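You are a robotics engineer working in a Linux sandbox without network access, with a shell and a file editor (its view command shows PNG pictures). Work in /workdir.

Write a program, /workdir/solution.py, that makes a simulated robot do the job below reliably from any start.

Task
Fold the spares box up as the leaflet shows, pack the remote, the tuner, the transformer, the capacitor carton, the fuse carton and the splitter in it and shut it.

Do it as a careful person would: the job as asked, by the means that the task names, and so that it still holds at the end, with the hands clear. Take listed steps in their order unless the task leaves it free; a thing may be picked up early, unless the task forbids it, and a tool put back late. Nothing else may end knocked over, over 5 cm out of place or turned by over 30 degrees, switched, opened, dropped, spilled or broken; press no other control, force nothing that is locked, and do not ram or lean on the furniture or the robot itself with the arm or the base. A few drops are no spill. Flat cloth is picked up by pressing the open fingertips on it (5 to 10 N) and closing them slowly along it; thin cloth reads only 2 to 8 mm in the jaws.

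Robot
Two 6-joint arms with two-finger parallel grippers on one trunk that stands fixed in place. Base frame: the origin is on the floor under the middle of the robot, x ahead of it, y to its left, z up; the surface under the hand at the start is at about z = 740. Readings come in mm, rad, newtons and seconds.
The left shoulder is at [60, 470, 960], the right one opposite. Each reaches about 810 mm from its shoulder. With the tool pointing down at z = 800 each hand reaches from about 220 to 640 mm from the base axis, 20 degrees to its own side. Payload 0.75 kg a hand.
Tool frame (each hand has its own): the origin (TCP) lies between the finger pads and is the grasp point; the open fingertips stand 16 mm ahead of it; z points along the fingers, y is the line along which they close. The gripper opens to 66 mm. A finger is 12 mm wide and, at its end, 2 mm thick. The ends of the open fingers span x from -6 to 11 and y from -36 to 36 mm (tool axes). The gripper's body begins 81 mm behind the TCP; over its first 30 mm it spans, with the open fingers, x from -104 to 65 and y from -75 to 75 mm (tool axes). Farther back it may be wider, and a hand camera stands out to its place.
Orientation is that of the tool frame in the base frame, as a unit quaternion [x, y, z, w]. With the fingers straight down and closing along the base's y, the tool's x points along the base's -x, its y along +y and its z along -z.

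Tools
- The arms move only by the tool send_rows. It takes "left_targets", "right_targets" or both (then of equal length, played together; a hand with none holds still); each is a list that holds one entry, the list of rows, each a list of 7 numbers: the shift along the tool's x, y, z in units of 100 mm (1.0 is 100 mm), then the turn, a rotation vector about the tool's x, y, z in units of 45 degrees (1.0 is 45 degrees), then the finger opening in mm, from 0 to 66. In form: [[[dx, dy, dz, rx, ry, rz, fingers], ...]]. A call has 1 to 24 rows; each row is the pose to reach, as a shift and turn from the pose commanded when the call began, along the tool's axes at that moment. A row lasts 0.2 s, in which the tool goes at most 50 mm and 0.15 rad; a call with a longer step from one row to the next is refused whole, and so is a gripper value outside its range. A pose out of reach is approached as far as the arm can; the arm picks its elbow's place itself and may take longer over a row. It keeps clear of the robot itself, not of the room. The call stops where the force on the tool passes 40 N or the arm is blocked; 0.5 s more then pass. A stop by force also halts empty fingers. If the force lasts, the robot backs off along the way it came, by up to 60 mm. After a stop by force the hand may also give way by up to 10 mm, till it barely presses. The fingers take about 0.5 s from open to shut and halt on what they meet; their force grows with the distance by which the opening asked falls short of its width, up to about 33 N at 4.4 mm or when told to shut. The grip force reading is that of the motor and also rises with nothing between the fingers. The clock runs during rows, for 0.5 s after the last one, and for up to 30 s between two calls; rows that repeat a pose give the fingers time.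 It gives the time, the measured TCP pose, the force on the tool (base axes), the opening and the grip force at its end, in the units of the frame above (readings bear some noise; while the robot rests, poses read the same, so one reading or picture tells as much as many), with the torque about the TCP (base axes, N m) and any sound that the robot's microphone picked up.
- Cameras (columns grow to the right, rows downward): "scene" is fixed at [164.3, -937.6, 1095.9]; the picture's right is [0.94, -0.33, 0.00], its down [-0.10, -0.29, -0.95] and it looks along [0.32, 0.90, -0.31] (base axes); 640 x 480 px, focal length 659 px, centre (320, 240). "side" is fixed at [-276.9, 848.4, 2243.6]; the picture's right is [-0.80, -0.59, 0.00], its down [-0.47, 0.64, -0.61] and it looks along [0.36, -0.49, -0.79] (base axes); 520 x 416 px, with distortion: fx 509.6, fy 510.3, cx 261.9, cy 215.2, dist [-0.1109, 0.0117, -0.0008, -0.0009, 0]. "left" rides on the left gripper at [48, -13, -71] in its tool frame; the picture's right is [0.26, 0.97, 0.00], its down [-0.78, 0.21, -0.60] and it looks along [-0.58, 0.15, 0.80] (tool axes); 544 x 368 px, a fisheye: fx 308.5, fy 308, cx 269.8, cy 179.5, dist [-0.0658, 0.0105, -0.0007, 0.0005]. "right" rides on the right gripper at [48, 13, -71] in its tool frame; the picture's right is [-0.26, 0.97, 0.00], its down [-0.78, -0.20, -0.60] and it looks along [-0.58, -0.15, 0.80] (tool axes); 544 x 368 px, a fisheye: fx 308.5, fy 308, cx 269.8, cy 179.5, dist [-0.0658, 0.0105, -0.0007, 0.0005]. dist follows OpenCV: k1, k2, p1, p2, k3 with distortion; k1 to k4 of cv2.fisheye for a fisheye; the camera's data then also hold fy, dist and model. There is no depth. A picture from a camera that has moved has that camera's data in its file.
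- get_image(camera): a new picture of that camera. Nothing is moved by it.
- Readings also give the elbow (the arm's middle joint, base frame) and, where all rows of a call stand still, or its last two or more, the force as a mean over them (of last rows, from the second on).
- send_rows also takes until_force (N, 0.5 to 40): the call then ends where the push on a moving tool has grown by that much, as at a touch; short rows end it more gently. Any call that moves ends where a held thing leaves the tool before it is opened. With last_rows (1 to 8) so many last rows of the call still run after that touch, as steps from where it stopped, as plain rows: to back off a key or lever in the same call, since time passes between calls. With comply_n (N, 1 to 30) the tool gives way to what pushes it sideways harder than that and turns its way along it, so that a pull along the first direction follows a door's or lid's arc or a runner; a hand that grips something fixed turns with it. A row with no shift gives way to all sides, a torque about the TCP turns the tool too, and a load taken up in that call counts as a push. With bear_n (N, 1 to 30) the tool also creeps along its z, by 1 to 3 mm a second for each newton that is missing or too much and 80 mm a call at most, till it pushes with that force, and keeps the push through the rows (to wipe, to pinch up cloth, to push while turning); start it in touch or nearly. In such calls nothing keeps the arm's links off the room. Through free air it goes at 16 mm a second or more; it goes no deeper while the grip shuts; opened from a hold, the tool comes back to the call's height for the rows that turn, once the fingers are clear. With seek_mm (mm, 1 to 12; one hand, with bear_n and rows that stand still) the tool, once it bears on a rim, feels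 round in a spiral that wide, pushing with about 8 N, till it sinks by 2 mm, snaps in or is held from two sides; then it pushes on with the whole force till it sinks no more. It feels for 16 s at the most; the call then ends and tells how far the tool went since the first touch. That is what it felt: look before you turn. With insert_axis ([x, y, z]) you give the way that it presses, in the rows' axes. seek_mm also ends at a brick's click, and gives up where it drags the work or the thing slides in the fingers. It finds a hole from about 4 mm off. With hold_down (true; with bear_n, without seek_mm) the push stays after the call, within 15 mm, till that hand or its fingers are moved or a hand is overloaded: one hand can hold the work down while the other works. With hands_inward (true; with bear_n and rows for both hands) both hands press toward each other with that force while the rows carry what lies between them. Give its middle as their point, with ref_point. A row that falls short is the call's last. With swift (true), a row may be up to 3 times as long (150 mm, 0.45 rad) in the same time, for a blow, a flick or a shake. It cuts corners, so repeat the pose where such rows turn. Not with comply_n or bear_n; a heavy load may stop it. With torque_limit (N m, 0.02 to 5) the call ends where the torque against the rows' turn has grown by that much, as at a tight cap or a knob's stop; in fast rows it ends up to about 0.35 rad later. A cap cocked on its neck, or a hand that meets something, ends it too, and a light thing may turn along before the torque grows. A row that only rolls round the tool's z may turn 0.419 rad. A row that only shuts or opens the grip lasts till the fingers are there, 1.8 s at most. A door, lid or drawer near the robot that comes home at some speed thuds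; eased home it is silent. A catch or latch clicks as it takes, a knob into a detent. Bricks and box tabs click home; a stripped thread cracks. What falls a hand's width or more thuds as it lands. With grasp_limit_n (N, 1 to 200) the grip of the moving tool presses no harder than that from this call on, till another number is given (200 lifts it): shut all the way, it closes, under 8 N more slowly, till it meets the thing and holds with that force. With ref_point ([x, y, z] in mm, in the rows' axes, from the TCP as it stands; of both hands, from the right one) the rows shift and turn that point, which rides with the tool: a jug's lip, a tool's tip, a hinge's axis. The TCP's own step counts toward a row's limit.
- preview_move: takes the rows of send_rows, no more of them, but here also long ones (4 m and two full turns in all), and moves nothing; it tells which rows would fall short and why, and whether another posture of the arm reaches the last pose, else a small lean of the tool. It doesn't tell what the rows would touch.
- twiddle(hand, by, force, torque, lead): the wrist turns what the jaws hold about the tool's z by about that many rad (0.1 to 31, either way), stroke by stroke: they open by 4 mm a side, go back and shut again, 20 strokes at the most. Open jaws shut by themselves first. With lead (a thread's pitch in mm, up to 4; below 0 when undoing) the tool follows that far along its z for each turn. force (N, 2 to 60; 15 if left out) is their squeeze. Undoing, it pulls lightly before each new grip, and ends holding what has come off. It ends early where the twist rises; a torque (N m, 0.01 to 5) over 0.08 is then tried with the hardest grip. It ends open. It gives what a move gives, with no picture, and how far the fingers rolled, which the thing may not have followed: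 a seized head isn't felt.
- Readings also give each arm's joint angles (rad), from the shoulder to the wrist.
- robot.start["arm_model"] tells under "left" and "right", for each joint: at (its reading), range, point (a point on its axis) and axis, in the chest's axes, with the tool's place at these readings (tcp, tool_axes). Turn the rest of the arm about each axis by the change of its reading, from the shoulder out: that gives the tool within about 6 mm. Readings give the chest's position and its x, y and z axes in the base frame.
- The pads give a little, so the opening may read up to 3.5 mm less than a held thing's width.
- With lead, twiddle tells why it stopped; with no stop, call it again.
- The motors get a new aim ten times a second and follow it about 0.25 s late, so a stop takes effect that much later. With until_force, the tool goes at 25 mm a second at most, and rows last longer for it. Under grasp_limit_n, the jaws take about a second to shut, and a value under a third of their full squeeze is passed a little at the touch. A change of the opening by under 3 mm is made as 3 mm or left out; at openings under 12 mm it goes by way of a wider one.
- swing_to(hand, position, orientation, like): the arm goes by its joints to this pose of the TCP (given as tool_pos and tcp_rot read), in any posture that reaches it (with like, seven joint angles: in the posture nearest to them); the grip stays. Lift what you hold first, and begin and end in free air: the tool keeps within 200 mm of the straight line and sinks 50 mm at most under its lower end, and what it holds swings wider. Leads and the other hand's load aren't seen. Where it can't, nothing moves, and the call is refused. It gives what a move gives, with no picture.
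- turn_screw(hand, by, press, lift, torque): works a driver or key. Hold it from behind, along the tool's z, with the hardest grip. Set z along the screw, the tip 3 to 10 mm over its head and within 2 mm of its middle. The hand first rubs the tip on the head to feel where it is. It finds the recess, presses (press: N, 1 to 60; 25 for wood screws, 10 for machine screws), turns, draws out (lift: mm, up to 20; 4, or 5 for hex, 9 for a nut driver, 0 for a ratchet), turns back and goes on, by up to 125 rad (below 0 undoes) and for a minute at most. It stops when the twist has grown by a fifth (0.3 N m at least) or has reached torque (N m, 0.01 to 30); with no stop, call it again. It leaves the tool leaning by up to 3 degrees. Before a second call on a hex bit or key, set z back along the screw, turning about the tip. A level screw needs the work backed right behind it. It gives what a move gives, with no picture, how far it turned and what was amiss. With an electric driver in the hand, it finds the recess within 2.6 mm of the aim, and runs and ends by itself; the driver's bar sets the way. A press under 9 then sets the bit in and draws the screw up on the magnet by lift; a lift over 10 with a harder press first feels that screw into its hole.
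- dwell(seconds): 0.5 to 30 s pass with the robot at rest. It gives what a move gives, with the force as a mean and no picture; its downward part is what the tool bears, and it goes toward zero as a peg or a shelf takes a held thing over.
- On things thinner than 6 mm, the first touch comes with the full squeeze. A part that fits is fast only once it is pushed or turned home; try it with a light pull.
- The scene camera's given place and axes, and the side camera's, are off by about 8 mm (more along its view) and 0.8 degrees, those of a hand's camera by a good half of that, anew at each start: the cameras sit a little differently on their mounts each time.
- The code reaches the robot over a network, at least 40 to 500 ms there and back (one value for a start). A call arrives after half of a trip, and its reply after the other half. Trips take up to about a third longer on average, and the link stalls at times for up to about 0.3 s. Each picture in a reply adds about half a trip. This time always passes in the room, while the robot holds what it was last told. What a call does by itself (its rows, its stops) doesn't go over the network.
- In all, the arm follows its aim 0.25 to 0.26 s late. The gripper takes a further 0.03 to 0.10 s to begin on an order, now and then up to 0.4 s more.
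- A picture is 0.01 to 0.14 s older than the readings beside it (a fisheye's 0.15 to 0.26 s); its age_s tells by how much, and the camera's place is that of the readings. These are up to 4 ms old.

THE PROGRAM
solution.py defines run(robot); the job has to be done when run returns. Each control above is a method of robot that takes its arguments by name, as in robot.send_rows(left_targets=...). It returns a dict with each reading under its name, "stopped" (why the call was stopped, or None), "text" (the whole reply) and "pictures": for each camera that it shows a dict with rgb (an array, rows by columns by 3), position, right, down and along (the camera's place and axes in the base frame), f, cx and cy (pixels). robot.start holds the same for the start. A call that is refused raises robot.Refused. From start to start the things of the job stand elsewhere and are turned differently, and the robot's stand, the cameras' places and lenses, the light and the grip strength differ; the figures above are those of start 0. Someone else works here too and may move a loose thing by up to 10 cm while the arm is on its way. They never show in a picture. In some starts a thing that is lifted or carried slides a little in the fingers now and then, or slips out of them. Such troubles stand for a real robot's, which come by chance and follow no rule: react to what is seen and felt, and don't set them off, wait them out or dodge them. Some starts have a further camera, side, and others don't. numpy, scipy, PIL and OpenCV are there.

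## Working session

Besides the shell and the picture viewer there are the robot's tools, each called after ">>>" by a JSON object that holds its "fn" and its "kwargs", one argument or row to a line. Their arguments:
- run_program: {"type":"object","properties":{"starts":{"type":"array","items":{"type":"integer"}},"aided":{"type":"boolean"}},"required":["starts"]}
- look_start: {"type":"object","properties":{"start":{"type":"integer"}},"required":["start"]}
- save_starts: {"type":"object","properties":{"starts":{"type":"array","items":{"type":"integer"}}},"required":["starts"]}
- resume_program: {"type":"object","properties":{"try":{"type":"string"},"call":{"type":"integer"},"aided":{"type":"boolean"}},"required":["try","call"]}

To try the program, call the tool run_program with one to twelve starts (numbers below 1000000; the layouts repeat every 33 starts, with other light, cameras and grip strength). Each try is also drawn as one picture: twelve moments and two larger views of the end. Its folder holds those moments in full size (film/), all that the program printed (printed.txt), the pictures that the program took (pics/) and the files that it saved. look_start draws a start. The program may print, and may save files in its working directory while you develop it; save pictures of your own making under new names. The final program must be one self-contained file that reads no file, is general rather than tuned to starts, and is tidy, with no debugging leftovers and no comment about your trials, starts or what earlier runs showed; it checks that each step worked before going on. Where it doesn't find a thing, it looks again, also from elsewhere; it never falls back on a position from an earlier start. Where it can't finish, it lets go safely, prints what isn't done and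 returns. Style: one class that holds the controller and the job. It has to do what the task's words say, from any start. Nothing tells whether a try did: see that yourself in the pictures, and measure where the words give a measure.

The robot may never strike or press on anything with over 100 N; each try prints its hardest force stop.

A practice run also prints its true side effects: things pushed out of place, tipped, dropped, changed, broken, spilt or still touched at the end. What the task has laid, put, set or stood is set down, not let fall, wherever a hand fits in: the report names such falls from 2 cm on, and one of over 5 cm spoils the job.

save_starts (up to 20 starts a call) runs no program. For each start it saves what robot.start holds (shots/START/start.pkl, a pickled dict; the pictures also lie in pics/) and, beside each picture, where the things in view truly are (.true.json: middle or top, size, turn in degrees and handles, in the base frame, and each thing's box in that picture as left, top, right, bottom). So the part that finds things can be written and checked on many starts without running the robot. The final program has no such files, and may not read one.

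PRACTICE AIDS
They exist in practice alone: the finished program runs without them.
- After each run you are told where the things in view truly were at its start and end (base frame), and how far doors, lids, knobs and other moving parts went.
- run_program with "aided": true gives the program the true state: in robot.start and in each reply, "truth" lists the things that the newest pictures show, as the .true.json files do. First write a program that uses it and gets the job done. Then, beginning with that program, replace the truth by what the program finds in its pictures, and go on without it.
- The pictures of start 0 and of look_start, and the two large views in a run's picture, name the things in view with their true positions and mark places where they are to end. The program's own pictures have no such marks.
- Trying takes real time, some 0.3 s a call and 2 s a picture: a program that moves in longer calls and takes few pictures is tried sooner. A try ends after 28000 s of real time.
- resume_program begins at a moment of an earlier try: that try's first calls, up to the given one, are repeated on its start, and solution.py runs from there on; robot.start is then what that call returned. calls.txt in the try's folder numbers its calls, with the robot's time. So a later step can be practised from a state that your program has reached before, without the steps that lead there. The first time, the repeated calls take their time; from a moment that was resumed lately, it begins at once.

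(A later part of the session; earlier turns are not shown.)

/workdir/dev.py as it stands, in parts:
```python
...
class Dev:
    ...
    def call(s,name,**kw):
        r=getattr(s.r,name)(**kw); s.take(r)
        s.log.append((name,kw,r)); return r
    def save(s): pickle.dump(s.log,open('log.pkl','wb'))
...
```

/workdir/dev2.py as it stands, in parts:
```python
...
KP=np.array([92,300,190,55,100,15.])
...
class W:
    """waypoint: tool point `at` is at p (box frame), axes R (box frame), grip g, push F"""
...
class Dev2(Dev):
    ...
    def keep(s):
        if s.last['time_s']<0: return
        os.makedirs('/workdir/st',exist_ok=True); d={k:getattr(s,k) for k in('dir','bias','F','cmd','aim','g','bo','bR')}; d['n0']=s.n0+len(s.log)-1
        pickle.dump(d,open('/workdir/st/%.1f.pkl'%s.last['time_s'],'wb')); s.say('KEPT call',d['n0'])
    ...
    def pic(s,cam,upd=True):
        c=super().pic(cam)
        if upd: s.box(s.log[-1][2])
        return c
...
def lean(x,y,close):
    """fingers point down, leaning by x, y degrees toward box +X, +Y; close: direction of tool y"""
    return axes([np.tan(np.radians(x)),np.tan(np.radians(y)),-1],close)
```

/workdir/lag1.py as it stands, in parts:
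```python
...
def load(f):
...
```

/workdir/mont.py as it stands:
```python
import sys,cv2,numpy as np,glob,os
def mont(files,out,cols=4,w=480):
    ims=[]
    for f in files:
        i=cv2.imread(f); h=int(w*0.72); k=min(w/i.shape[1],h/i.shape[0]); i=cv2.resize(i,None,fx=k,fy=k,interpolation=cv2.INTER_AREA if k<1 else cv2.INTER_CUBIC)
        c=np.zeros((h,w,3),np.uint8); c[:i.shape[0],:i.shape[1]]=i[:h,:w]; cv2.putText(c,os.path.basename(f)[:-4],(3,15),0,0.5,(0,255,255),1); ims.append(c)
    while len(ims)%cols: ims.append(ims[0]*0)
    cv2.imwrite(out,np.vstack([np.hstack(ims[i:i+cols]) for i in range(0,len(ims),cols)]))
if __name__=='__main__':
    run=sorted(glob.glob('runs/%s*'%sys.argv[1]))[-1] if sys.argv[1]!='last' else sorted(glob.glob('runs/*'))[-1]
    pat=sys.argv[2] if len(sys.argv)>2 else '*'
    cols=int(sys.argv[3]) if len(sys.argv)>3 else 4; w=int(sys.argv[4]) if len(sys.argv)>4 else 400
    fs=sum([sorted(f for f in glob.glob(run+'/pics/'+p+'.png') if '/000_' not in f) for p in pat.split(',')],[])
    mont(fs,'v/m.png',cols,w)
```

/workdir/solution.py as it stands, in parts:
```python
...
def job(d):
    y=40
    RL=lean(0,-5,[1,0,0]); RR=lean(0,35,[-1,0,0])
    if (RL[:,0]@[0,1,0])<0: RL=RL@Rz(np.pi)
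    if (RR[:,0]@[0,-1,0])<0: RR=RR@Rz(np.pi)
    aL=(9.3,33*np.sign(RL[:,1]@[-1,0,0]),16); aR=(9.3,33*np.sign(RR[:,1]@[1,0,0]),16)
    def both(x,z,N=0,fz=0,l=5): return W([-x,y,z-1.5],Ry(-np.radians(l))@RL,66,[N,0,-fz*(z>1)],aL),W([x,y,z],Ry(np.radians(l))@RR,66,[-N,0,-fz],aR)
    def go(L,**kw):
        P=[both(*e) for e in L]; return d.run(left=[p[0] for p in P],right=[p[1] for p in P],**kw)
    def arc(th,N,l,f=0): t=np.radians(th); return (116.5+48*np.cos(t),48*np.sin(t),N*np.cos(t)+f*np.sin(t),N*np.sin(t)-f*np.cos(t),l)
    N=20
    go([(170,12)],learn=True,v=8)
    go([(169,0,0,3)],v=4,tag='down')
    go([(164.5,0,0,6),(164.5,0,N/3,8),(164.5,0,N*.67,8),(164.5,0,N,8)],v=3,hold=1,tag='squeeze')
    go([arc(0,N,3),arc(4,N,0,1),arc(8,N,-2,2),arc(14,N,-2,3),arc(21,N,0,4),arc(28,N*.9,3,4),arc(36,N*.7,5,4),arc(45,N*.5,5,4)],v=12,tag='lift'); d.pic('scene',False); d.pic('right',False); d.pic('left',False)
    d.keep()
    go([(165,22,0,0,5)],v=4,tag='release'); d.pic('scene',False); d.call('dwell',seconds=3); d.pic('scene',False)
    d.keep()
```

```bash
cd /workdir && rm -f st/[1-9][0-9].*.pkl && python3 - <<'E'
s=open('solution.py').read()
a=s.index("    go([arc(0,N,3)"); 
s=s[:a]+'''    def fol(th,N,f): return arc(th,N,2.3-np.degrees(np.arcsin(48*np.sin(np.radians(th))/66)),f)
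    go([arc(0,N,3),fol(4,N,1),fol(8,N,2),fol(14,N,2),fol(21,N,2),fol(28,N,2)],v=12,tag='lift'); d.pic('scene',False); d.pic('right',False); d.pic('left',False)
    d.keep()
    go([fol(21,N*.7,2),fol(14,N*.4,0),(166,3,0,0,5)],v=4,tag='release'); d.pic('scene',False); d.call('dwell',seconds=3); d.pic('scene',False)
'''
open('solution.py','w').write(s)
E
python3 dry.py 0 5.9
```

```text
dry ok, s: 23.0
```

>>> {"fn": "resume_program", "kwargs": {
  "try": "runs/012_start0",
  "call": 3,
  "aided": true
}}

```text
start 0: the program ran to its end; ended at 24 s after 11 calls; force stops 0; side effects: none; picture: runs/016_start0/film.png
truly, at the start (base frame, mm): spares box middle [394.0, -49.0, 741.0], turned -6.0 degrees; remote middle [394.0, 402.0, 749.0], turned -175.0 degrees; spares box inside top [394.0, -47.0, 743.0], turned -6.0 degrees; tuner middle [415.0, -426.0, 748.0], turned -163.0 degrees; transformer middle [597.0, 379.0, 756.0], turned -124.0 degrees; capacitor carton middle [445.0, -330.0, 755.0], turned 98.0 degrees; fuse carton middle [555.0, -458.0, 751.0], turned -68.0 degrees; splitter middle [327.0, -318.0, 750.0], turned 14.0 degrees; spares box inner wall middle [376.0, -218.0, 741.0], turned to 0.0 degrees (shut 90.0, open 0.0); spares box wall top middle [379.0, -191.0, 741.0], turned to -0.0 degrees (shut 90.0, open 0.0); spares box back wall middle [406.0, 66.0, 741.0], turned to -0.0 degrees (shut 90.0, open 0.0); spares box left back ear middle [266.0, 80.0, 741.0], turned to 0.0 degrees (shut 90.0, open 0.0); spares box front wall middle [382.0, -164.0, 741.0], turned to -0.0 degrees (shut 90.0, open 0.0); reflector screen middle [470.0, -563.0, 785.0], turned -90.0 degrees; spares box left side middle [254.0, -34.0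, 741.0], turned to 0.0 degrees (shut 90.0, open 0.0); spares box right front ear middle [522.0, -180.0, 741.0], turned to -0.0 degrees (shut 90.0, open 0.0)
truly, at the end (base frame, mm): spares box middle [392.0, -51.0, 741.0], turned -5.0 degrees; remote middle [394.0, 402.0, 749.0], turned -175.0 degrees; spares box inside top [392.0, -49.0, 743.0], turned -5.0 degrees; tuner middle [415.0, -426.0, 748.0], turned -163.0 degrees; transformer middle [597.0, 379.0, 756.0], turned -124.0 degrees; capacitor carton middle [445.0, -330.0, 755.0], turned 98.0 degrees; fuse carton middle [555.0, -458.0, 751.0], turned -68.0 degrees; splitter middle [327.0, -318.0, 750.0], turned 14.0 degrees; spares box left side middle [252.0, -38.0, 743.0], turned to 4.5 degrees (shut 90.0, open 0.0); spares box right side middle [532.0, -64.0, 743.0], turned to 3.3 degrees (shut 90.0, open 0.0); spares box right back ear middle [542.0, 51.0, 743.0], turned to 0.0 degrees (shut 90.0, open 0.0); spares box left back ear middle [262.0, 76.0, 743.0], turned to 0.0 degrees (shut 90.0, open 0.0); spares box back wall middle [402.0, 64.0, 742.0], turned to 0.0 degrees (shut 90.0, open 0.0); spares box left front ear middle [241.0, -155.0, 743.0], turned to 0.0 degrees (shut 90.0, open 0.0); spares box right front ear middle [521.0, -181.0, 743.0], turned to 0.0 degrees (shut 90.0, open 0.0); spares box right lid wing middle [542.0, 166.0, 742.0], turned to 0.1 degrees (shut 90.0, open 0.0)
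truly, parts that move: spares box inner wall turns from 90 (shut) to 0 (open) degrees: 0 at the start, 0 to 0 on the way, 0 at the end; spares box wall top turns from 90 (shut) to 0 (open) degrees: -0 at the start, -0 to -0 on the way, -0 at the end; spares box back wall turns from 90 (shut) to 0 (open) degrees: -0 at the start, -0 to -0 on the way, 0 at the end; spares box left back ear turns from 90 (shut) to 0 (open) degrees: 0 at the start, 0 to 0 on the way, 0 at the end; spares box front wall turns from 90 (shut) to 0 (open) degrees: -0 at the start, -0 to -0 on the way, -0 at the end; spares box left side turns from 90 (shut) to 0 (open) degrees: 0 at the start, -0.1 to 13.4 on the way, 4.5 at the end; spares box right front ear turns from 90 (shut) to 0 (open) degrees: -0 at the start, -0 to -0 on the way, 0 at the end; spares box right side turns from 90 (shut) to 0 (open) degrees: 0 at the start, -0.1 to 3.3 on the way, 3.3 at the end
```

```bash
cd /workdir && W=170 ./lg && python3 mont.py last '*' 3 500
```

```text
state 5.9.pkl 6.3
4 l at [-169.2 39.4 10.1] err [0.8 -0.6 -0.4] F [-2.4 2.8 0.3] g 65.9 
4 r at [171.6 39.5 13. ] err [1.6 -0.5 1. ] F [-3.3 -3.2 1.9] g 65.9 
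5 down l at [-170.2 39.2 -1.1] err [-1.2 -0.8 0.4] F [-2.5 2. 1.7] g 65.9 
5 down r at [168.3 39.2 -1.6] err [-0.7 -0.8 -1.6] F [-1.5 -3.7 8.7] g 65.3 
6 squeeze l at [-163.2 39.2 -1.6] err [1.3 -0.8 -0.1] F [-21.8 5.5 2.7] g 66.2 
6 squeeze r at [164.2 36.5 -0.5] err [-0.3 -3.5 -0.5] F [23.9 3.7 1.7] g 66.2 
7 lift l at [-162.7 34.2 11.2] err [-3.8 -5.8 -9.8] F [0.1 -1.6 3.6] g 65.9 stopped in row 6 (left hand): the arm was blocked (hand on something o right hand out of
7 lift r at [160.9 36.8 15. ] err [2. -3.2 -7.6] F [-3.3 -2.6 2.2] g 65.9 stopped in row 6 (left hand): the arm was blocked (hand on something o
5 pic scene box=[394, -54, 741.0],-5,0 ls=4 rs=3
6 pic right box=[394, -54, 741.0],-5,0 ls=4 rs=3
7 pic left box=[394, -54, 741.0],-5,0 ls=4 rs=3
KEPT call 10
11 release l at [-163.9 36. 7.8] err [2.1 -4. 6.3] F [2.6 -3.8 -2.3] g 65.9 
11 release r at [171.9 41.5 15.7] err [5.9 1.5 12.7] F [-3.1 -0.8 1.3] g 65.9 
9 pic scene box=[392, -51, 741.0],-5,0 ls=4 rs=3
11 pic scene box=[392, -51, 741.0],-5,0 ls=4 rs=3
```

```bash
cd /workdir && W=700 ./lg | grep "7 lift"; python3 - <<'E'
import pickle,glob
L=pickle.load(open('runs/016_start0/log.pkl','rb'))
for n,kw,r in L:
    if r.get('stopped'): print(r['text'][:1500])
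E
ls runs/016_start0 runs/016_start0/film
```

```text
7 lift l at [-162.7 34.2 11.2] err [-3.8 -5.8 -9.8] F [0.1 -1.6 3.6] g 65.9 stopped in row 6 (left hand): the arm was blocked (hand on something o right hand out of reach, approached as far as the arm can: row 6 (row 6: the arm would meet the other arm; short by 3.0 mm and 0.052 rad) stopped in row 6 (left hand): the arm was blocked (hand on something outside); the commanded pose is now the measured one
7 lift r at [160.9 36.8 15. ] err [2. -3.2 -7.6] F [-3.3 -2.6 2.2] g 65.9 stopped in row 6 (left hand): the arm was blocked (hand on something o
time_s: 14.2
left_tool_pos: [270.5, -7.9, 767.9]
left_tcp_rot: [0.719, 0.687, -0.104, -0.019]
left_wrist_force: [-0.1, -1.6, 3.6]
left_ft_torque: [0.08, -0.25, 0.06]
left_opening: 65.9
left_finger_force: 0.1
left_joint angles: [1.075, 0.826, 0.0, 1.293, 0.25, 1.018, -0.674]
left_elbow: [183.8, 240.1, 1119.9]
right_tool_pos: [527.9, -33.6, 777.4]
right_tcp_rot: [-0.641, 0.695, 0.147, 0.291]
right_wrist_force: [-3.5, -2.2, 2.2]
right_ft_torque: [-0.02, -0.01, 0.02]
right_opening: 65.9
right_finger_force: 0.0
right_joint angles: [0.648, 0.934, 0.0, 1.185, 0.688, 0.548, -1.354]
right_elbow: [281.1, -302.8, 1091.0]
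right hand out of reach, approached as far as the arm can: row 6 (row 6: the arm would meet the other arm; short by 3.0 mm and 0.052 rad)
left joints allow a turn about the tool's z of: [2.269, -3.665]
right joints allow a turn about the tool's z of: [4.363, -1.571]
chest position: [0.0, 0.1, 959.9]
chest axes: [[1.0, 0.0, 0.0001], [0.0, 1.0, 0.0], [-0.0001, 0.0, 1.0]]
stops so far: 1
stopped in row 6 (left hand): the arm was blocked (hand on something outside); the commanded pose is now the measured one
runs/016_start0:
calls.txt
film
film.png
log.pkl
log.txt
pics
printed.txt
solution.py

runs/016_start0/film:
00_0s.png
01_6s.png
02_6s.png
03_6s.png
04_12s.png
05_12s.png
06_15s.png
07_15s.png
08_19s.png
09_23s.png
10_23s.png
11_24s.png
```

View /workdir/v/m.png

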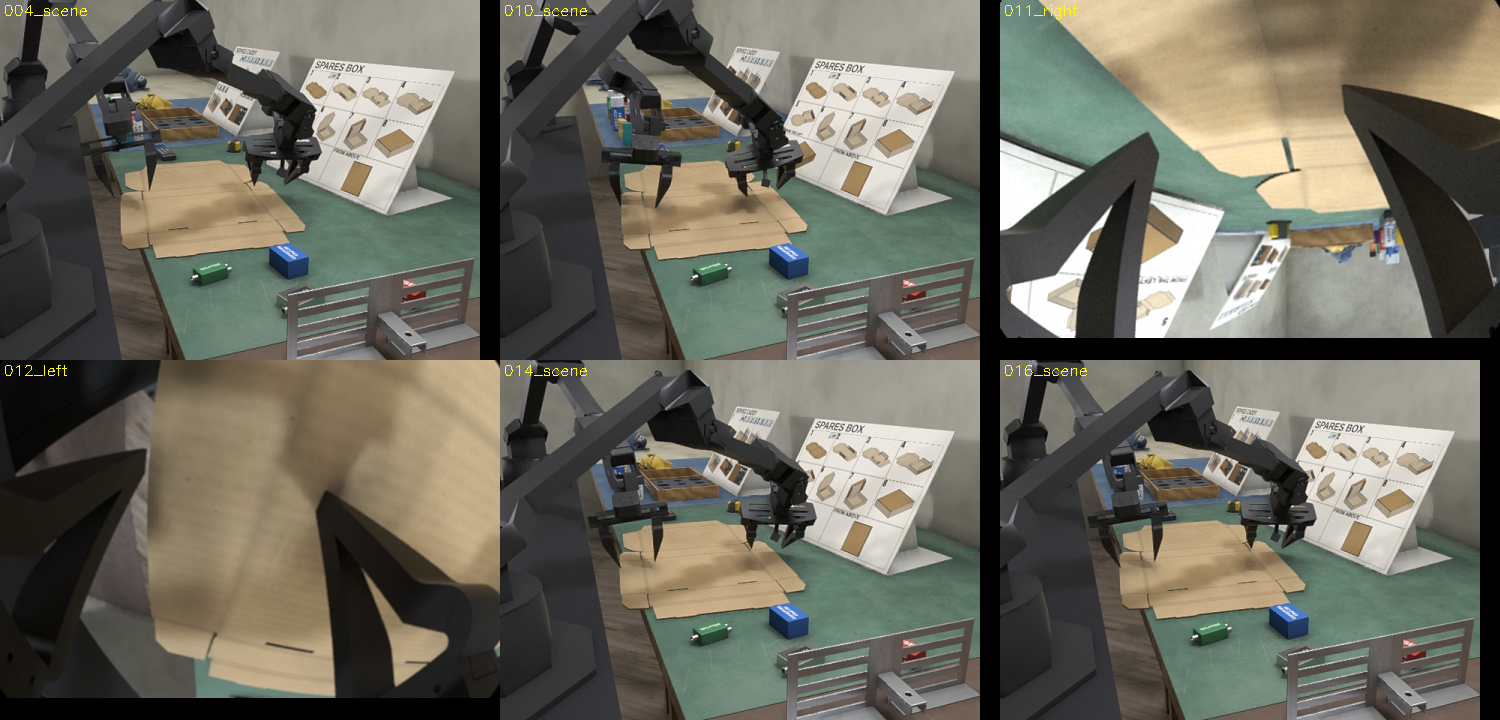

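```bash
cd /workdir && ls st
cat > solution.py <<'E'
import sys; sys.path.insert(0,'/workdir')
from dev2 import *
def run(robot):
    d=Dev2(robot)
    try: job(d)
    finally: d.save()
def job(d):
    y=40
    RL=lean(0,-5,[1,0,0]); RR=lean(0,35,[-1,0,0])
    if (RL[:,0]@[0,1,0])<0: RL=RL@Rz(np.pi)
    if (RR[:,0]@[0,-1,0])<0: RR=RR@Rz(np.pi)
    aL=(9.3,33*np.sign(RL[:,1]@[-1,0,0]),16); aR=(9.3,33*np.sign(RR[:,1]@[1,0,0]),16)
    def both(x,z,N=0,fz=0,l=5): return W([-x,y,z],Ry(-np.radians(l))@RL,66,[N,0,0],aL),W([x,y,z],Ry(np.radians(l))@RR,66,[-N,0,-fz],aR)
    def go(L,**kw):
        P=[both(*e) for e in L]; return d.run(left=[p[0] for p in P],right=[p[1] for p in P],**kw)
    def arc(th,N,l=7,under=3): t=np.radians(th); return (116.5+48*np.cos(t)+1.3*np.sin(t)-under*np.tan(np.radians(5+l)),1.3+48*np.sin(t)-1.3*np.cos(t)-under,N,0,l)
    d.pic('scene')
    go([(169,12)],learn=True,v=8)
    go([(169,0,0,3)],v=4,tag='down')
    go([(164.5,0,0,3),(164.5,0,6,3)],v=3,tag='squeeze')
    t0=5
    for th in (30,50,70,90):
        go([arc(t,6 if t<35 else 4,7,3+t/15) for t in np.arange(t0+5,th+1,5)],v=12,tag='fold %d'%th); d.pic('scene',False)
        t0=th-25
        go([arc(t,0,7,3+t/15) for t in np.arange(th-5,t0-1,-5)],v=12,tag='back'); d.pic('scene',False); d.call('dwell',seconds=3); d.pic('scene',False)
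    d.keep()
    go([arc(50,0,7,7)],v=8);d.call('dwell',seconds=20); d.pic('scene',False)
E
python3 dry.py 0 14.2
```

```text
14.2.pkl
5.9.pkl
dry ok, s: 84.6
```

>>> {"fn": "resume_program", "kwargs": {
  "try": "runs/016_start0",
  "call": 10,
  "aided": true
}}

```text
start 0: the program ran to its end; ended at 85 s after 31 calls; force stops 0; side effects: none; picture: runs/017_start0/film.png
truly, at the start (base frame, mm): spares box middle [394.0, -49.0, 741.0], turned -6.0 degrees; remote middle [394.0, 402.0, 749.0], turned -175.0 degrees; spares box inside top [394.0, -47.0, 743.0], turned -6.0 degrees; tuner middle [415.0, -426.0, 748.0], turned -163.0 degrees; transformer middle [597.0, 379.0, 756.0], turned -124.0 degrees; capacitor carton middle [445.0, -330.0, 755.0], turned 98.0 degrees; fuse carton middle [555.0, -458.0, 751.0], turned -68.0 degrees; splitter middle [327.0, -318.0, 750.0], turned 14.0 degrees; spares box inner wall middle [376.0, -218.0, 741.0], turned to 0.0 degrees (shut 90.0, open 0.0); spares box wall top middle [379.0, -191.0, 741.0], turned to -0.0 degrees (shut 90.0, open 0.0); spares box back wall middle [406.0, 66.0, 741.0], turned to -0.0 degrees (shut 90.0, open 0.0); spares box left back ear middle [266.0, 80.0, 741.0], turned to 0.0 degrees (shut 90.0, open 0.0); spares box front wall middle [382.0, -164.0, 741.0], turned to -0.0 degrees (shut 90.0, open 0.0); reflector screen middle [470.0, -563.0, 785.0], turned -90.0 degrees; spares box left side middle [254.0, -34.0, 741.0], turned to 0.0 degrees (shut 90.0, open 0.0); spares box right front ear middle [522.0, -180.0, 741.0], turned to -0.0 degrees (shut 90.0, open 0.0)
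truly, at the end (base frame, mm): spares box middle [346.0, -52.0, 742.0], turned -4.0 degrees; remote middle [394.0, 402.0, 749.0], turned -175.0 degrees; spares box inside top [346.0, -51.0, 743.0], turned -4.0 degrees; tuner middle [415.0, -426.0, 748.0], turned -163.0 degrees; transformer middle [597.0, 379.0, 756.0], turned -124.0 degrees; capacitor carton middle [445.0, -330.0, 755.0], turned 98.0 degrees; fuse carton middle [555.0, -458.0, 751.0], turned -68.0 degrees; splitter middle [327.0, -318.0, 750.0], turned 14.0 degrees; spares box right side middle [487.0, -62.0, 744.0], turned to 5.6 degrees (shut 90.0, open 0.0); spares box left side middle [219.0, -43.0, 763.0], turned to 63.5 degrees (shut 90.0, open 0.0); spares box right back ear middle [494.0, 53.0, 744.0], turned to -0.1 degrees (shut 90.0, open 0.0); spares box left back ear middle [227.0, 72.0, 763.0], turned to -0.1 degrees (shut 90.0, open 0.0); spares box back wall middle [354.0, 63.0, 742.0], turned to -0.1 degrees (shut 90.0, open 0.0); spares box right front ear middle [478.0, -179.0, 744.0], turned to -0.2 degrees (shut 90.0, open 0.0); spares box left front ear middle [211.0, -161.0, 763.0], turned to -0.3 degrees (shut 90.0, open 0.0); spares box front wall middle [338.0, -168.0, 742.0], turned to -0.0 degrees (shut 90.0, open 0.0)
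truly, parts that move: spares box inner wall turns from 90 (shut) to 0 (open) degrees: 0 at the start, 0 to 0 on the way, 0 at the end; spares box wall top turns from 90 (shut) to 0 (open) degrees: -0 at the start, -0 to -0 on the way, -0 at the end; spares box back wall turns from 90 (shut) to 0 (open) degrees: -0 at the start, -1.7 to -0 on the way, -0.1 at the end; spares box left back ear turns from 90 (shut) to 0 (open) degrees: 0 at the start, -0.1 to 0 on the way, -0.1 at the end; spares box front wall turns from 90 (shut) to 0 (open) degrees: -0 at the start, -0 to 0.5 on the way, -0 at the end; spares box left side turns from 90 (shut) to 0 (open) degrees: 0 at the start, -0.1 to 123.4 on the way, 63.5 at the end; spares box right front ear turns from 90 (shut) to 0 (open) degrees: -0 at the start, -0.2 to -0 on the way, -0.2 at the end; spares box right side turns from 90 (shut) to 0 (open) degrees: 0 at the start, -0.1 to 13.1 on the way, 5.6 at the end
```

```bash
cd /workdir && W=170 ./lg && python3 mont.py last '*' 4 400
```

```text
state 14.2.pkl 15.8
1 pic scene box=[394, -54, 741.0],-5,0 ls=4 rs=3
12 l at [-167.1 34.8 18.9] err [1.9 -5.2 6.9] F [1.5 -4.8 -2.4] g 65.9 
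12 r at [174.4 40.9 24.8] err [5.4 0.9 12.8] F [-3.8 -3.5 0.9] g 65.9 
13 down l at [-169.3 42.3 -1.5] err [-0.3 2.3 -1.5] F [-1. 1.2 1.1] g 65.9 
13 down r at [170.5 39.3 -2. ] err [1.5 -0.7 -2. ] F [-6.3 -5.8 5.7] g 65.6 
14 squeeze l at [-161.6 40.9 1.1] err [2.9 0.9 1.1] F [-4.7 1.4 0.5] g 65.9 
14 squeeze r at [165.7 38. -0.9] err [1.2 -2. -0.9] F [10.1 2.9 0.5] g 65.9 
15 fold 30 l at [-163.9 38.6 18.9] err [-6.3 -1.4 -0.3] F [-8.7 -0.6 -1.9] g 65.9 
15 fold 30 r at [163.1 36.9 18.9] err [5.5 -3.1 -0.3] F [13.1 4.1 -1.4] g 65.9 
6 pic scene box=[393, -56, 759.0],-5,1 ls=6 rs=6 bW=-2
17 back l at [-163.8 40.8 0.6] err [-0.1 0.8 -0.2] F [0.5 -0.1 1.7] g 65.9 
17 back r at [165.5 40.4 1.5] err [1.8 0.4 0.6] F [-4.8 -3.4 1. ] g 65.9 
8 pic scene box=[395, -54, 742.0],-5,0 ls=4 rs=6
10 pic scene box=[395, -54, 742.0],-5,0 ls=4 rs=6
21 fold 50 l at [-165.4 37.3 27.5] err [-18.4 -2.7 -3.4] F [-10.8 0.4 -2.7] g 65.9 
21 fold 50 r at [162.1 30.4 32.6] err [15.1 -9.6 1.7] F [12.9 2.7 -2. ] g 65.9 
12 pic scene box=[391, -61, 772.0],-6,1 ls=6 rs=6 bW=-2
23 back l at [-163.5 39. 15.4] err [-3.9 -1. -0.3] F [0.4 -0.6 1.5] g 65.9 
23 back r at [165.5 35.4 14. ] err [5.9 -4.6 -1.7] F [-4. -4.1 1.4] g 65.9 
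14 pic scene box=[394, -58, 754.0],-5,1 rs=6 ls=6 bW=-2
16 pic scene box=[394, -57, 752.0],-5,0 ls=6 rs=6 bW=-2
27 fold 70 l at [-164.6 31.3 34.5] err [-32.1 -8.7 -3.8] F [-16.7 5.1 0.7] g 66.2 
27 fold 70 r at [161.4 22.1 44.9] err [28.9 -17.9 6.6] F [17.5 2.6 -1.2] g 66.2 
18 pic scene box=[390, -69, 774.0],-6,2 ls=12 rs=11 bW=-2
29 back l at [-162.6 37. 27.2] err [-12.5 -3. -1.1] F [-1. -3.3 -2.4] g 65.9 
29 back r at [164.2 30.3 27.8] err [14.1 -9.7 -0.5] F [-1.8 -3.5 0.1] g 65.9 
20 pic scene box=[393, -61, 766.0],-6,2 ls=8 rs=8 bW=-2
22 pic scene box=[393, -61, 766.0],-6,2 ls=7 rs=8 bW=-2
33 fold 90 l at [-127.4 36.3 40.4] err [-11.5 -3.7 0.1] F [-6.7 3.6 0.8] g 65.9 
33 fold 90 r at [132.4 28.6 42. ] err [16.5 -11.4 1.7] F [9.7 3.3 -1.8] g 65.9 
24 pic scene box=[346, -52, 742.0],-4,0 rs=6 ls=65
35 back l at [-136. 40.7 37.7] err [0.4 0.7 0.8] F [2.6 -3.5 -1.6] g 65.9 
35 back r at [136.4 41.1 35.8] err [-0. 1.1 -1.1] F [-3.6 -3.1 0.7] g 65.9 
26 pic scene box=[346, -52, 742.0],-4,0 rs=6 ls=64
28 pic scene box=[346, -52, 742.0],-4,0 rs=6 ls=64
KEPT call 38
39 l at [-145.9 41. 31.2] err [1. 1. 1.] F [3. -4. -1.3] g 65.9 
39 r at [146.5 40.6 29.6] err [-0.4 0.6 -0.7] F [-4.8 -2.9 0.4] g 65.9 
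31 pic scene box=[346, -52, 742.0],-4,0 rs=6 ls=64
```

```bash
cd /workdir
python3 mont.py last '*' 4 400; ls st; cat runs/017_start0/calls.txt | tail -8
```

```text
14.2.pkl
5.9.pkl
61.6.pkl
34 55.0 s get_image
35 57.1 s send_rows
36 57.5 s get_image
37 61.6 s dwell
38 62.0 s get_image
39 63.6 s send_rows
40 84.6 s dwell
41 85.0 s get_image
```

View /workdir/runs/017_start0/film.png

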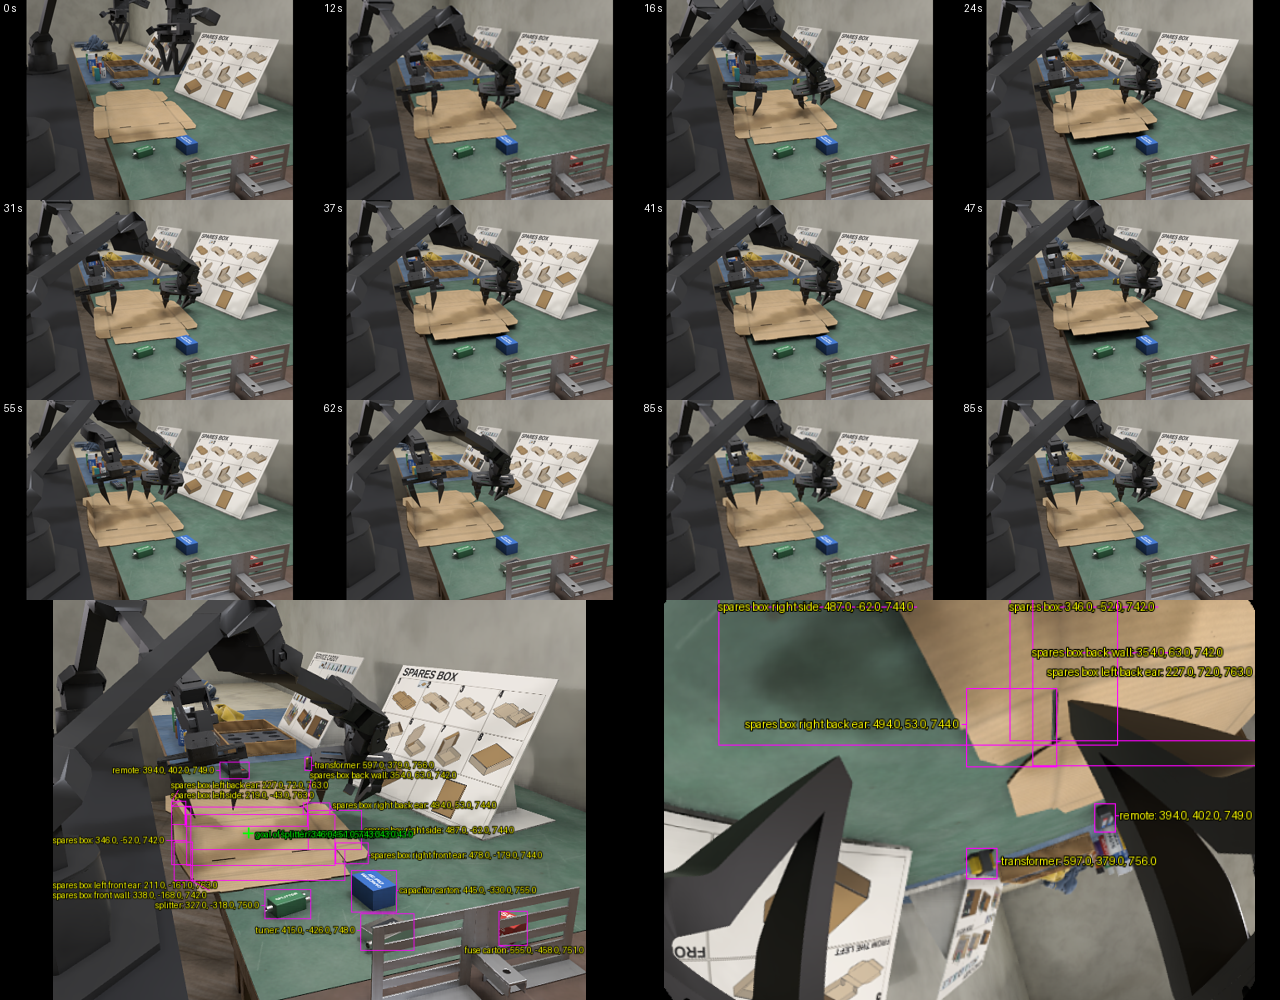

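```bash
cd /workdir && cat > solution.py <<'E'
import sys; sys.path.insert(0,'/workdir')
from dev2 import *
def run(robot):
    d=Dev2(robot)
    try: job(d)
    finally: d.save()
def job(d):
    d.pic('scene')
    RL=lean(0,-25,[1,0,0]); RR=lean(0,30,[-1,0,0])
    if (RL[:,0]@[0,1,0])<0: RL=RL@Rz(np.pi)
    if (RR[:,0]@[0,-1,0])<0: RR=RR@Rz(np.pi)
    a=(9.3,0,16)
    d.run(left=W([-70,70,80],RL,0,at=a),right=W([100,-60,60],RR,0,at=a))
    d.run(left=W([-150,70,70],at=a),right=W([-40,-60,20],at=a),learn=True)
    d.run(left=W([-150,70,36],at=a),right=W([-40,-60,2.6],F=[0,0,-15],at=a),v=6)
    def arc(th,r=38): t=np.radians(th); return W([-116.5-r*np.cos(t)-3*np.sin(t),70,1.3+r*np.sin(t)-3*np.cos(t)*(th>90)],at=a)
    d.keep()
    for th,hold in ((90,0),(90,15),(110,0),(110,0),(110,15),(130,0),(150,0),(150,15),(170,0),(170,15)):
        P=[arc(t) for t in np.arange(70,th+1,10)]
        d.run(left=P,v=12,tag='fold %d'%th); d.pic('scene',False)
        if hold: d.call('dwell',seconds=hold); d.pic('scene',False)
        d.run(left=P[::-1][1:]+[W([-148,70,36],at=a)],v=12,tag='back'); d.pic('scene',False)
    d.call('dwell',seconds=30); d.pic('scene',False)
E
python3 dry.py 0 61.6
```

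```text
dry ok, s: 199.60000000000002
```

>>> {"fn": "resume_program", "kwargs": {
  "try": "runs/017_start0",
  "call": 38,
  "aided": true
}}

```text
start 0: the program ran to its end; ended at 229 s after 54 calls; force stops 0; side effects: spares box is still touched; picture: runs/018_start0/film.png
truly, at the start (base frame, mm): spares box middle [394.0, -49.0, 741.0], turned -6.0 degrees; remote middle [394.0, 402.0, 749.0], turned -175.0 degrees; spares box inside top [394.0, -47.0, 743.0], turned -6.0 degrees; tuner middle [415.0, -426.0, 748.0], turned -163.0 degrees; transformer middle [597.0, 379.0, 756.0], turned -124.0 degrees; capacitor carton middle [445.0, -330.0, 755.0], turned 98.0 degrees; fuse carton middle [555.0, -458.0, 751.0], turned -68.0 degrees; splitter middle [327.0, -318.0, 750.0], turned 14.0 degrees; spares box inner wall middle [376.0, -218.0, 741.0], turned to 0.0 degrees (shut 90.0, open 0.0); spares box wall top middle [379.0, -191.0, 741.0], turned to -0.0 degrees (shut 90.0, open 0.0); spares box back wall middle [406.0, 66.0, 741.0], turned to -0.0 degrees (shut 90.0, open 0.0); spares box left back ear middle [266.0, 80.0, 741.0], turned to 0.0 degrees (shut 90.0, open 0.0); spares box front wall middle [382.0, -164.0, 741.0], turned to -0.0 degrees (shut 90.0, open 0.0); reflector screen middle [470.0, -563.0, 785.0], turned -90.0 degrees; spares box left side middle [254.0, -34.0, 741.0], turned to 0.0 degrees (shut 90.0, open 0.0); spares box right front ear middle [522.0, -180.0, 741.0], turned to -0.0 degrees (shut 90.0, open 0.0)
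truly, at the end (base frame, mm): spares box middle [351.0, -50.0, 741.0], turned -5.0 degrees; remote middle [394.0, 402.0, 749.0], turned -175.0 degrees; spares box inside top [351.0, -49.0, 743.0], turned -5.0 degrees; tuner middle [415.0, -426.0, 748.0], turned -163.0 degrees; transformer middle [597.0, 379.0, 756.0], turned -124.0 degrees; capacitor carton middle [445.0, -330.0, 755.0], turned 98.0 degrees; fuse carton middle [555.0, -458.0, 751.0], turned -68.0 degrees; splitter middle [327.0, -318.0, 750.0], turned 14.0 degrees; spares box left back ear middle [235.0, 73.0, 765.0], turned to -15.9 degrees (shut 90.0, open 0.0); spares box front wall middle [341.0, -166.0, 742.0], turned to 0.0 degrees (shut 90.0, open 0.0); spares box left side middle [234.0, -41.0, 766.0], turned to 88.1 degrees (shut 90.0, open 0.0); spares box wall top middle [339.0, -193.0, 742.0], turned to -0.0 degrees (shut 90.0, open 0.0); spares box left front ear middle [216.0, -156.0, 765.0], turned to -15.9 degrees (shut 90.0, open 0.0); spares box inner wall middle [337.0, -220.0, 742.0], turned to -0.0 degrees (shut 90.0, open 0.0); spares box back wall middle [360.0, 65.0, 742.0], turned to 0.0 degrees (shut 90.0, open 0.0); spares box left lid wing middle [238.0, 189.0, 742.0], turned to 1.2 degrees (shut 90.0, open 0.0)
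truly, parts that move: spares box inner wall turns from 90 (shut) to 0 (open) degrees: 0 at the start, 0 to 0 on the way, -0 at the end; spares box wall top turns from 90 (shut) to 0 (open) degrees: -0 at the start, -0 to -0 on the way, -0 at the end; spares box back wall turns from 90 (shut) to 0 (open) degrees: -0 at the start, -1.7 to 0.1 on the way, 0 at the end; spares box left back ear turns from 90 (shut) to 0 (open) degrees: 0 at the start, -32.4 to 0 on the way, -15.9 at the end; spares box front wall turns from 90 (shut) to 0 (open) degrees: -0 at the start, -0 to 0.5 on the way, 0 at the end; spares box left side turns from 90 (shut) to 0 (open) degrees: 0 at the start, 0 to 147.7 on the way, 88.1 at the end; spares box right front ear turns from 90 (shut) to 0 (open) degrees: -0 at the start, -0.2 to -0 on the way, -0.2 at the end; spares box right side turns from 90 (shut) to 0 (open) degrees: 3.3 at the start, 3.2 to 13.1 on the way, 5.6 at the end
```

```bash
cd /workdir && W=170 ./lg && python3 mont.py last '*' 6 300
```

```text
state 61.6.pkl 62.0
1 pic scene box=[346, -52, 742.0],-4,0 rs=6 ls=64
40 l at [-70.8 69.4 81.7] err [-0.8 -0.6 1.7] F [1.2 -3.5 -2. ] g 0.0 
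40 r at [99.6 -61.2 59.1] err [-0.4 -1.2 -0.9] F [3.2 2. -1.2] g 0.0 
41 l at [-150.8 69.5 69.3] err [-0.8 -0.5 -0.7] F [1. -3.2 -1.2] g 0.0 
41 r at [-40.2 -59.6 18.6] err [-0.2 0.4 -1.4] F [1.5 1.8 -2.6] g 0.0 
42 l at [-151.8 68.5 37.2] err [-1.8 -1.5 1.2] F [0.6 -0.6 2. ] g 0.0 
42 r at [-42. -60.7 3.7] err [-2. -0.7 1.1] F [-3.8 -9.1 21.3] g 0.0 
KEPT call 42
43 fold 90 l at [-122.9 69. 41.9] err [-3.4 -1. 2.6] F [-4.2 4.3 4.5] g 0.0 
6 pic scene box=[347, -51, 741.0],-4,0 ls=89 llw=1
45 back l at [-147.2 69.7 35.7] err [0.8 -0.3 -0.3] F [2.2 -2.6 -2.7] g 0.0 
8 pic scene box=[347, -51, 741.0],-4,0 ls=63 llw=1
47 fold 90 l at [-121.9 68.3 42. ] err [-2.4 -1.7 2.7] F [-2.6 4.8 5.4] g 0.0 
10 pic scene box=[347, -51, 741.0],-4,0 ls=89 llw=1
12 pic scene box=[347, -51, 741.0],-4,0 ls=91 llw=1
51 back l at [-147.1 69.5 36.3] err [0.9 -0.5 0.3] F [1.5 -3. -1.6] g 0.0 
14 pic scene box=[348, -51, 741.0],-4,0 ls=63 llw=1
53 fold 110 l at [-108.8 68.5 40.8] err [-2.5 -1.5 2.7] F [-2.8 3.6 5.2] g 0.0 
16 pic scene box=[348, -51, 741.0],-4,0 ls=104 llw=1
55 back l at [-147.5 69.8 36. ] err [0.5 -0.2 0. ] F [1.8 -2.7 -2. ] g 0.0 
18 pic scene box=[348, -51, 741.0],-4,0 ls=63 llw=1
57 fold 110 l at [-109.3 68.1 40. ] err [-2.9 -1.9 1.9] F [-3.3 3.8 4.1] g 0.0 
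20 pic scene box=[348, -51, 741.0],-4,0 ls=105 llw=1
59 back l at [-147.1 70.3 36.4] err [0.9 0.3 0.4] F [1.6 -2.7 -1.6] g 0.0 
22 pic scene box=[348, -50, 741.0],-4,0 ls=63 llw=1
61 fold 110 l at [-110.4 68.3 40.4] err [-4.1 -1.7 2.4] F [-2.8 2.5 4.9] g 0.0 
24 pic scene box=[348, -50, 741.0],-4,0 ls=102 llw=1
26 pic scene box=[348, -50, 741.0],-4,0 ls=106 llw=1
65 back l at [-147.1 69.3 35.6] err [0.9 -0.7 -0.4] F [1.8 -3.5 -2. ] g 0.0 
28 pic scene box=[348, -50, 741.0],-4,0 ls=63 llw=1
67 fold 130 l at [-102.2 67.7 34. ] err [-7.8 -2.3 1.6] F [-4.8 3.3 4. ] g 0.0 
30 pic scene box=[348, -50, 741.0],-4,0 ls=116 llw=1
69 back l at [-146.5 69.8 36.4] err [1.5 -0.2 0.4] F [1.4 -1.8 -2. ] g 0.0 
32 pic scene box=[348, -50, 741.0],-4,0 ls=63 llw=1
71 fold 150 l at [-91.5 66.6 26.5] err [-6.4 -3.4 3.6] F [-5.7 4.6 5.4] g 0.0 
34 pic scene box=[348, -50, 741.0],-4,0 lbe=-1 ls=135 lfe=-1 llw=1
73 back l at [-147.6 69.8 37.2] err [0.4 -0.2 1.2] F [1.6 -2.9 -1.6] g 0.0 
36 pic scene box=[348, -50, 741.0],-4,0 lbe=-1 ls=72 lfe=-1 llw=1
75 fold 150 l at [-91.6 66.8 26.7] err [-6.5 -3.2 3.8] F [-5.3 3.7 6.3] g 0.0 
38 pic scene box=[349, -50, 741.0],-4,0 lbe=-2 ls=136 lfe=-2 llw=1
40 pic scene box=[349, -50, 741.0],-4,0 lbe=-4 ls=137 lfe=-4 llw=1
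79 back l at [-145.9 69.5 35.7] err [2.1 -0.5 -0.3] F [1.5 -2.5 -2.3] g 0.0 
42 pic scene box=[349, -50, 741.0],-4,0 lbe=-1 ls=81 lfe=-1 llw=1
81 fold 170 l at [-91.4 60.6 20.8] err [-11.8 -9.4 9.9] F [-9.2 7.9 13.9] g 0.0 
44 pic scene box=[349, -50, 741.0],-4,0 lbe=-17 ls=143 lfe=-17 llw=1
83 back l at [-147.3 69.9 35.8] err [0.7 -0.1 -0.2] F [1.6 -3.2 -1.9] g 0.0 
46 pic scene box=[349, -50, 741.0],-4,0 lbe=-6 ls=83 lfe=-6 llw=1
85 fold 170 l at [-89.7 62. 20.9] err [-10.1 -8. 10. ] F [-9.2 8.8 16.3] g 0.0 
48 pic scene box=[349, -50, 741.0],-4,0 lbe=-21 ls=144 lfe=-21 llw=1
50 pic scene box=[350, -51, 741.0],-4,0 lbe=-32 ls=148 lfe=-32 llw=1
89 back l at [-147.8 69.2 36.6] err [0.2 -0.8 0.6] F [1. -2.7 -3.5] g 0.0 
52 pic scene box=[350, -51, 741.0],-5,0 lbe=-16 ls=88 lfe=-16 llw=1
54 pic scene box=[351, -50, 741.0],-5,0 lbe=-16 ls=88 lfe=-16 llw=1
```

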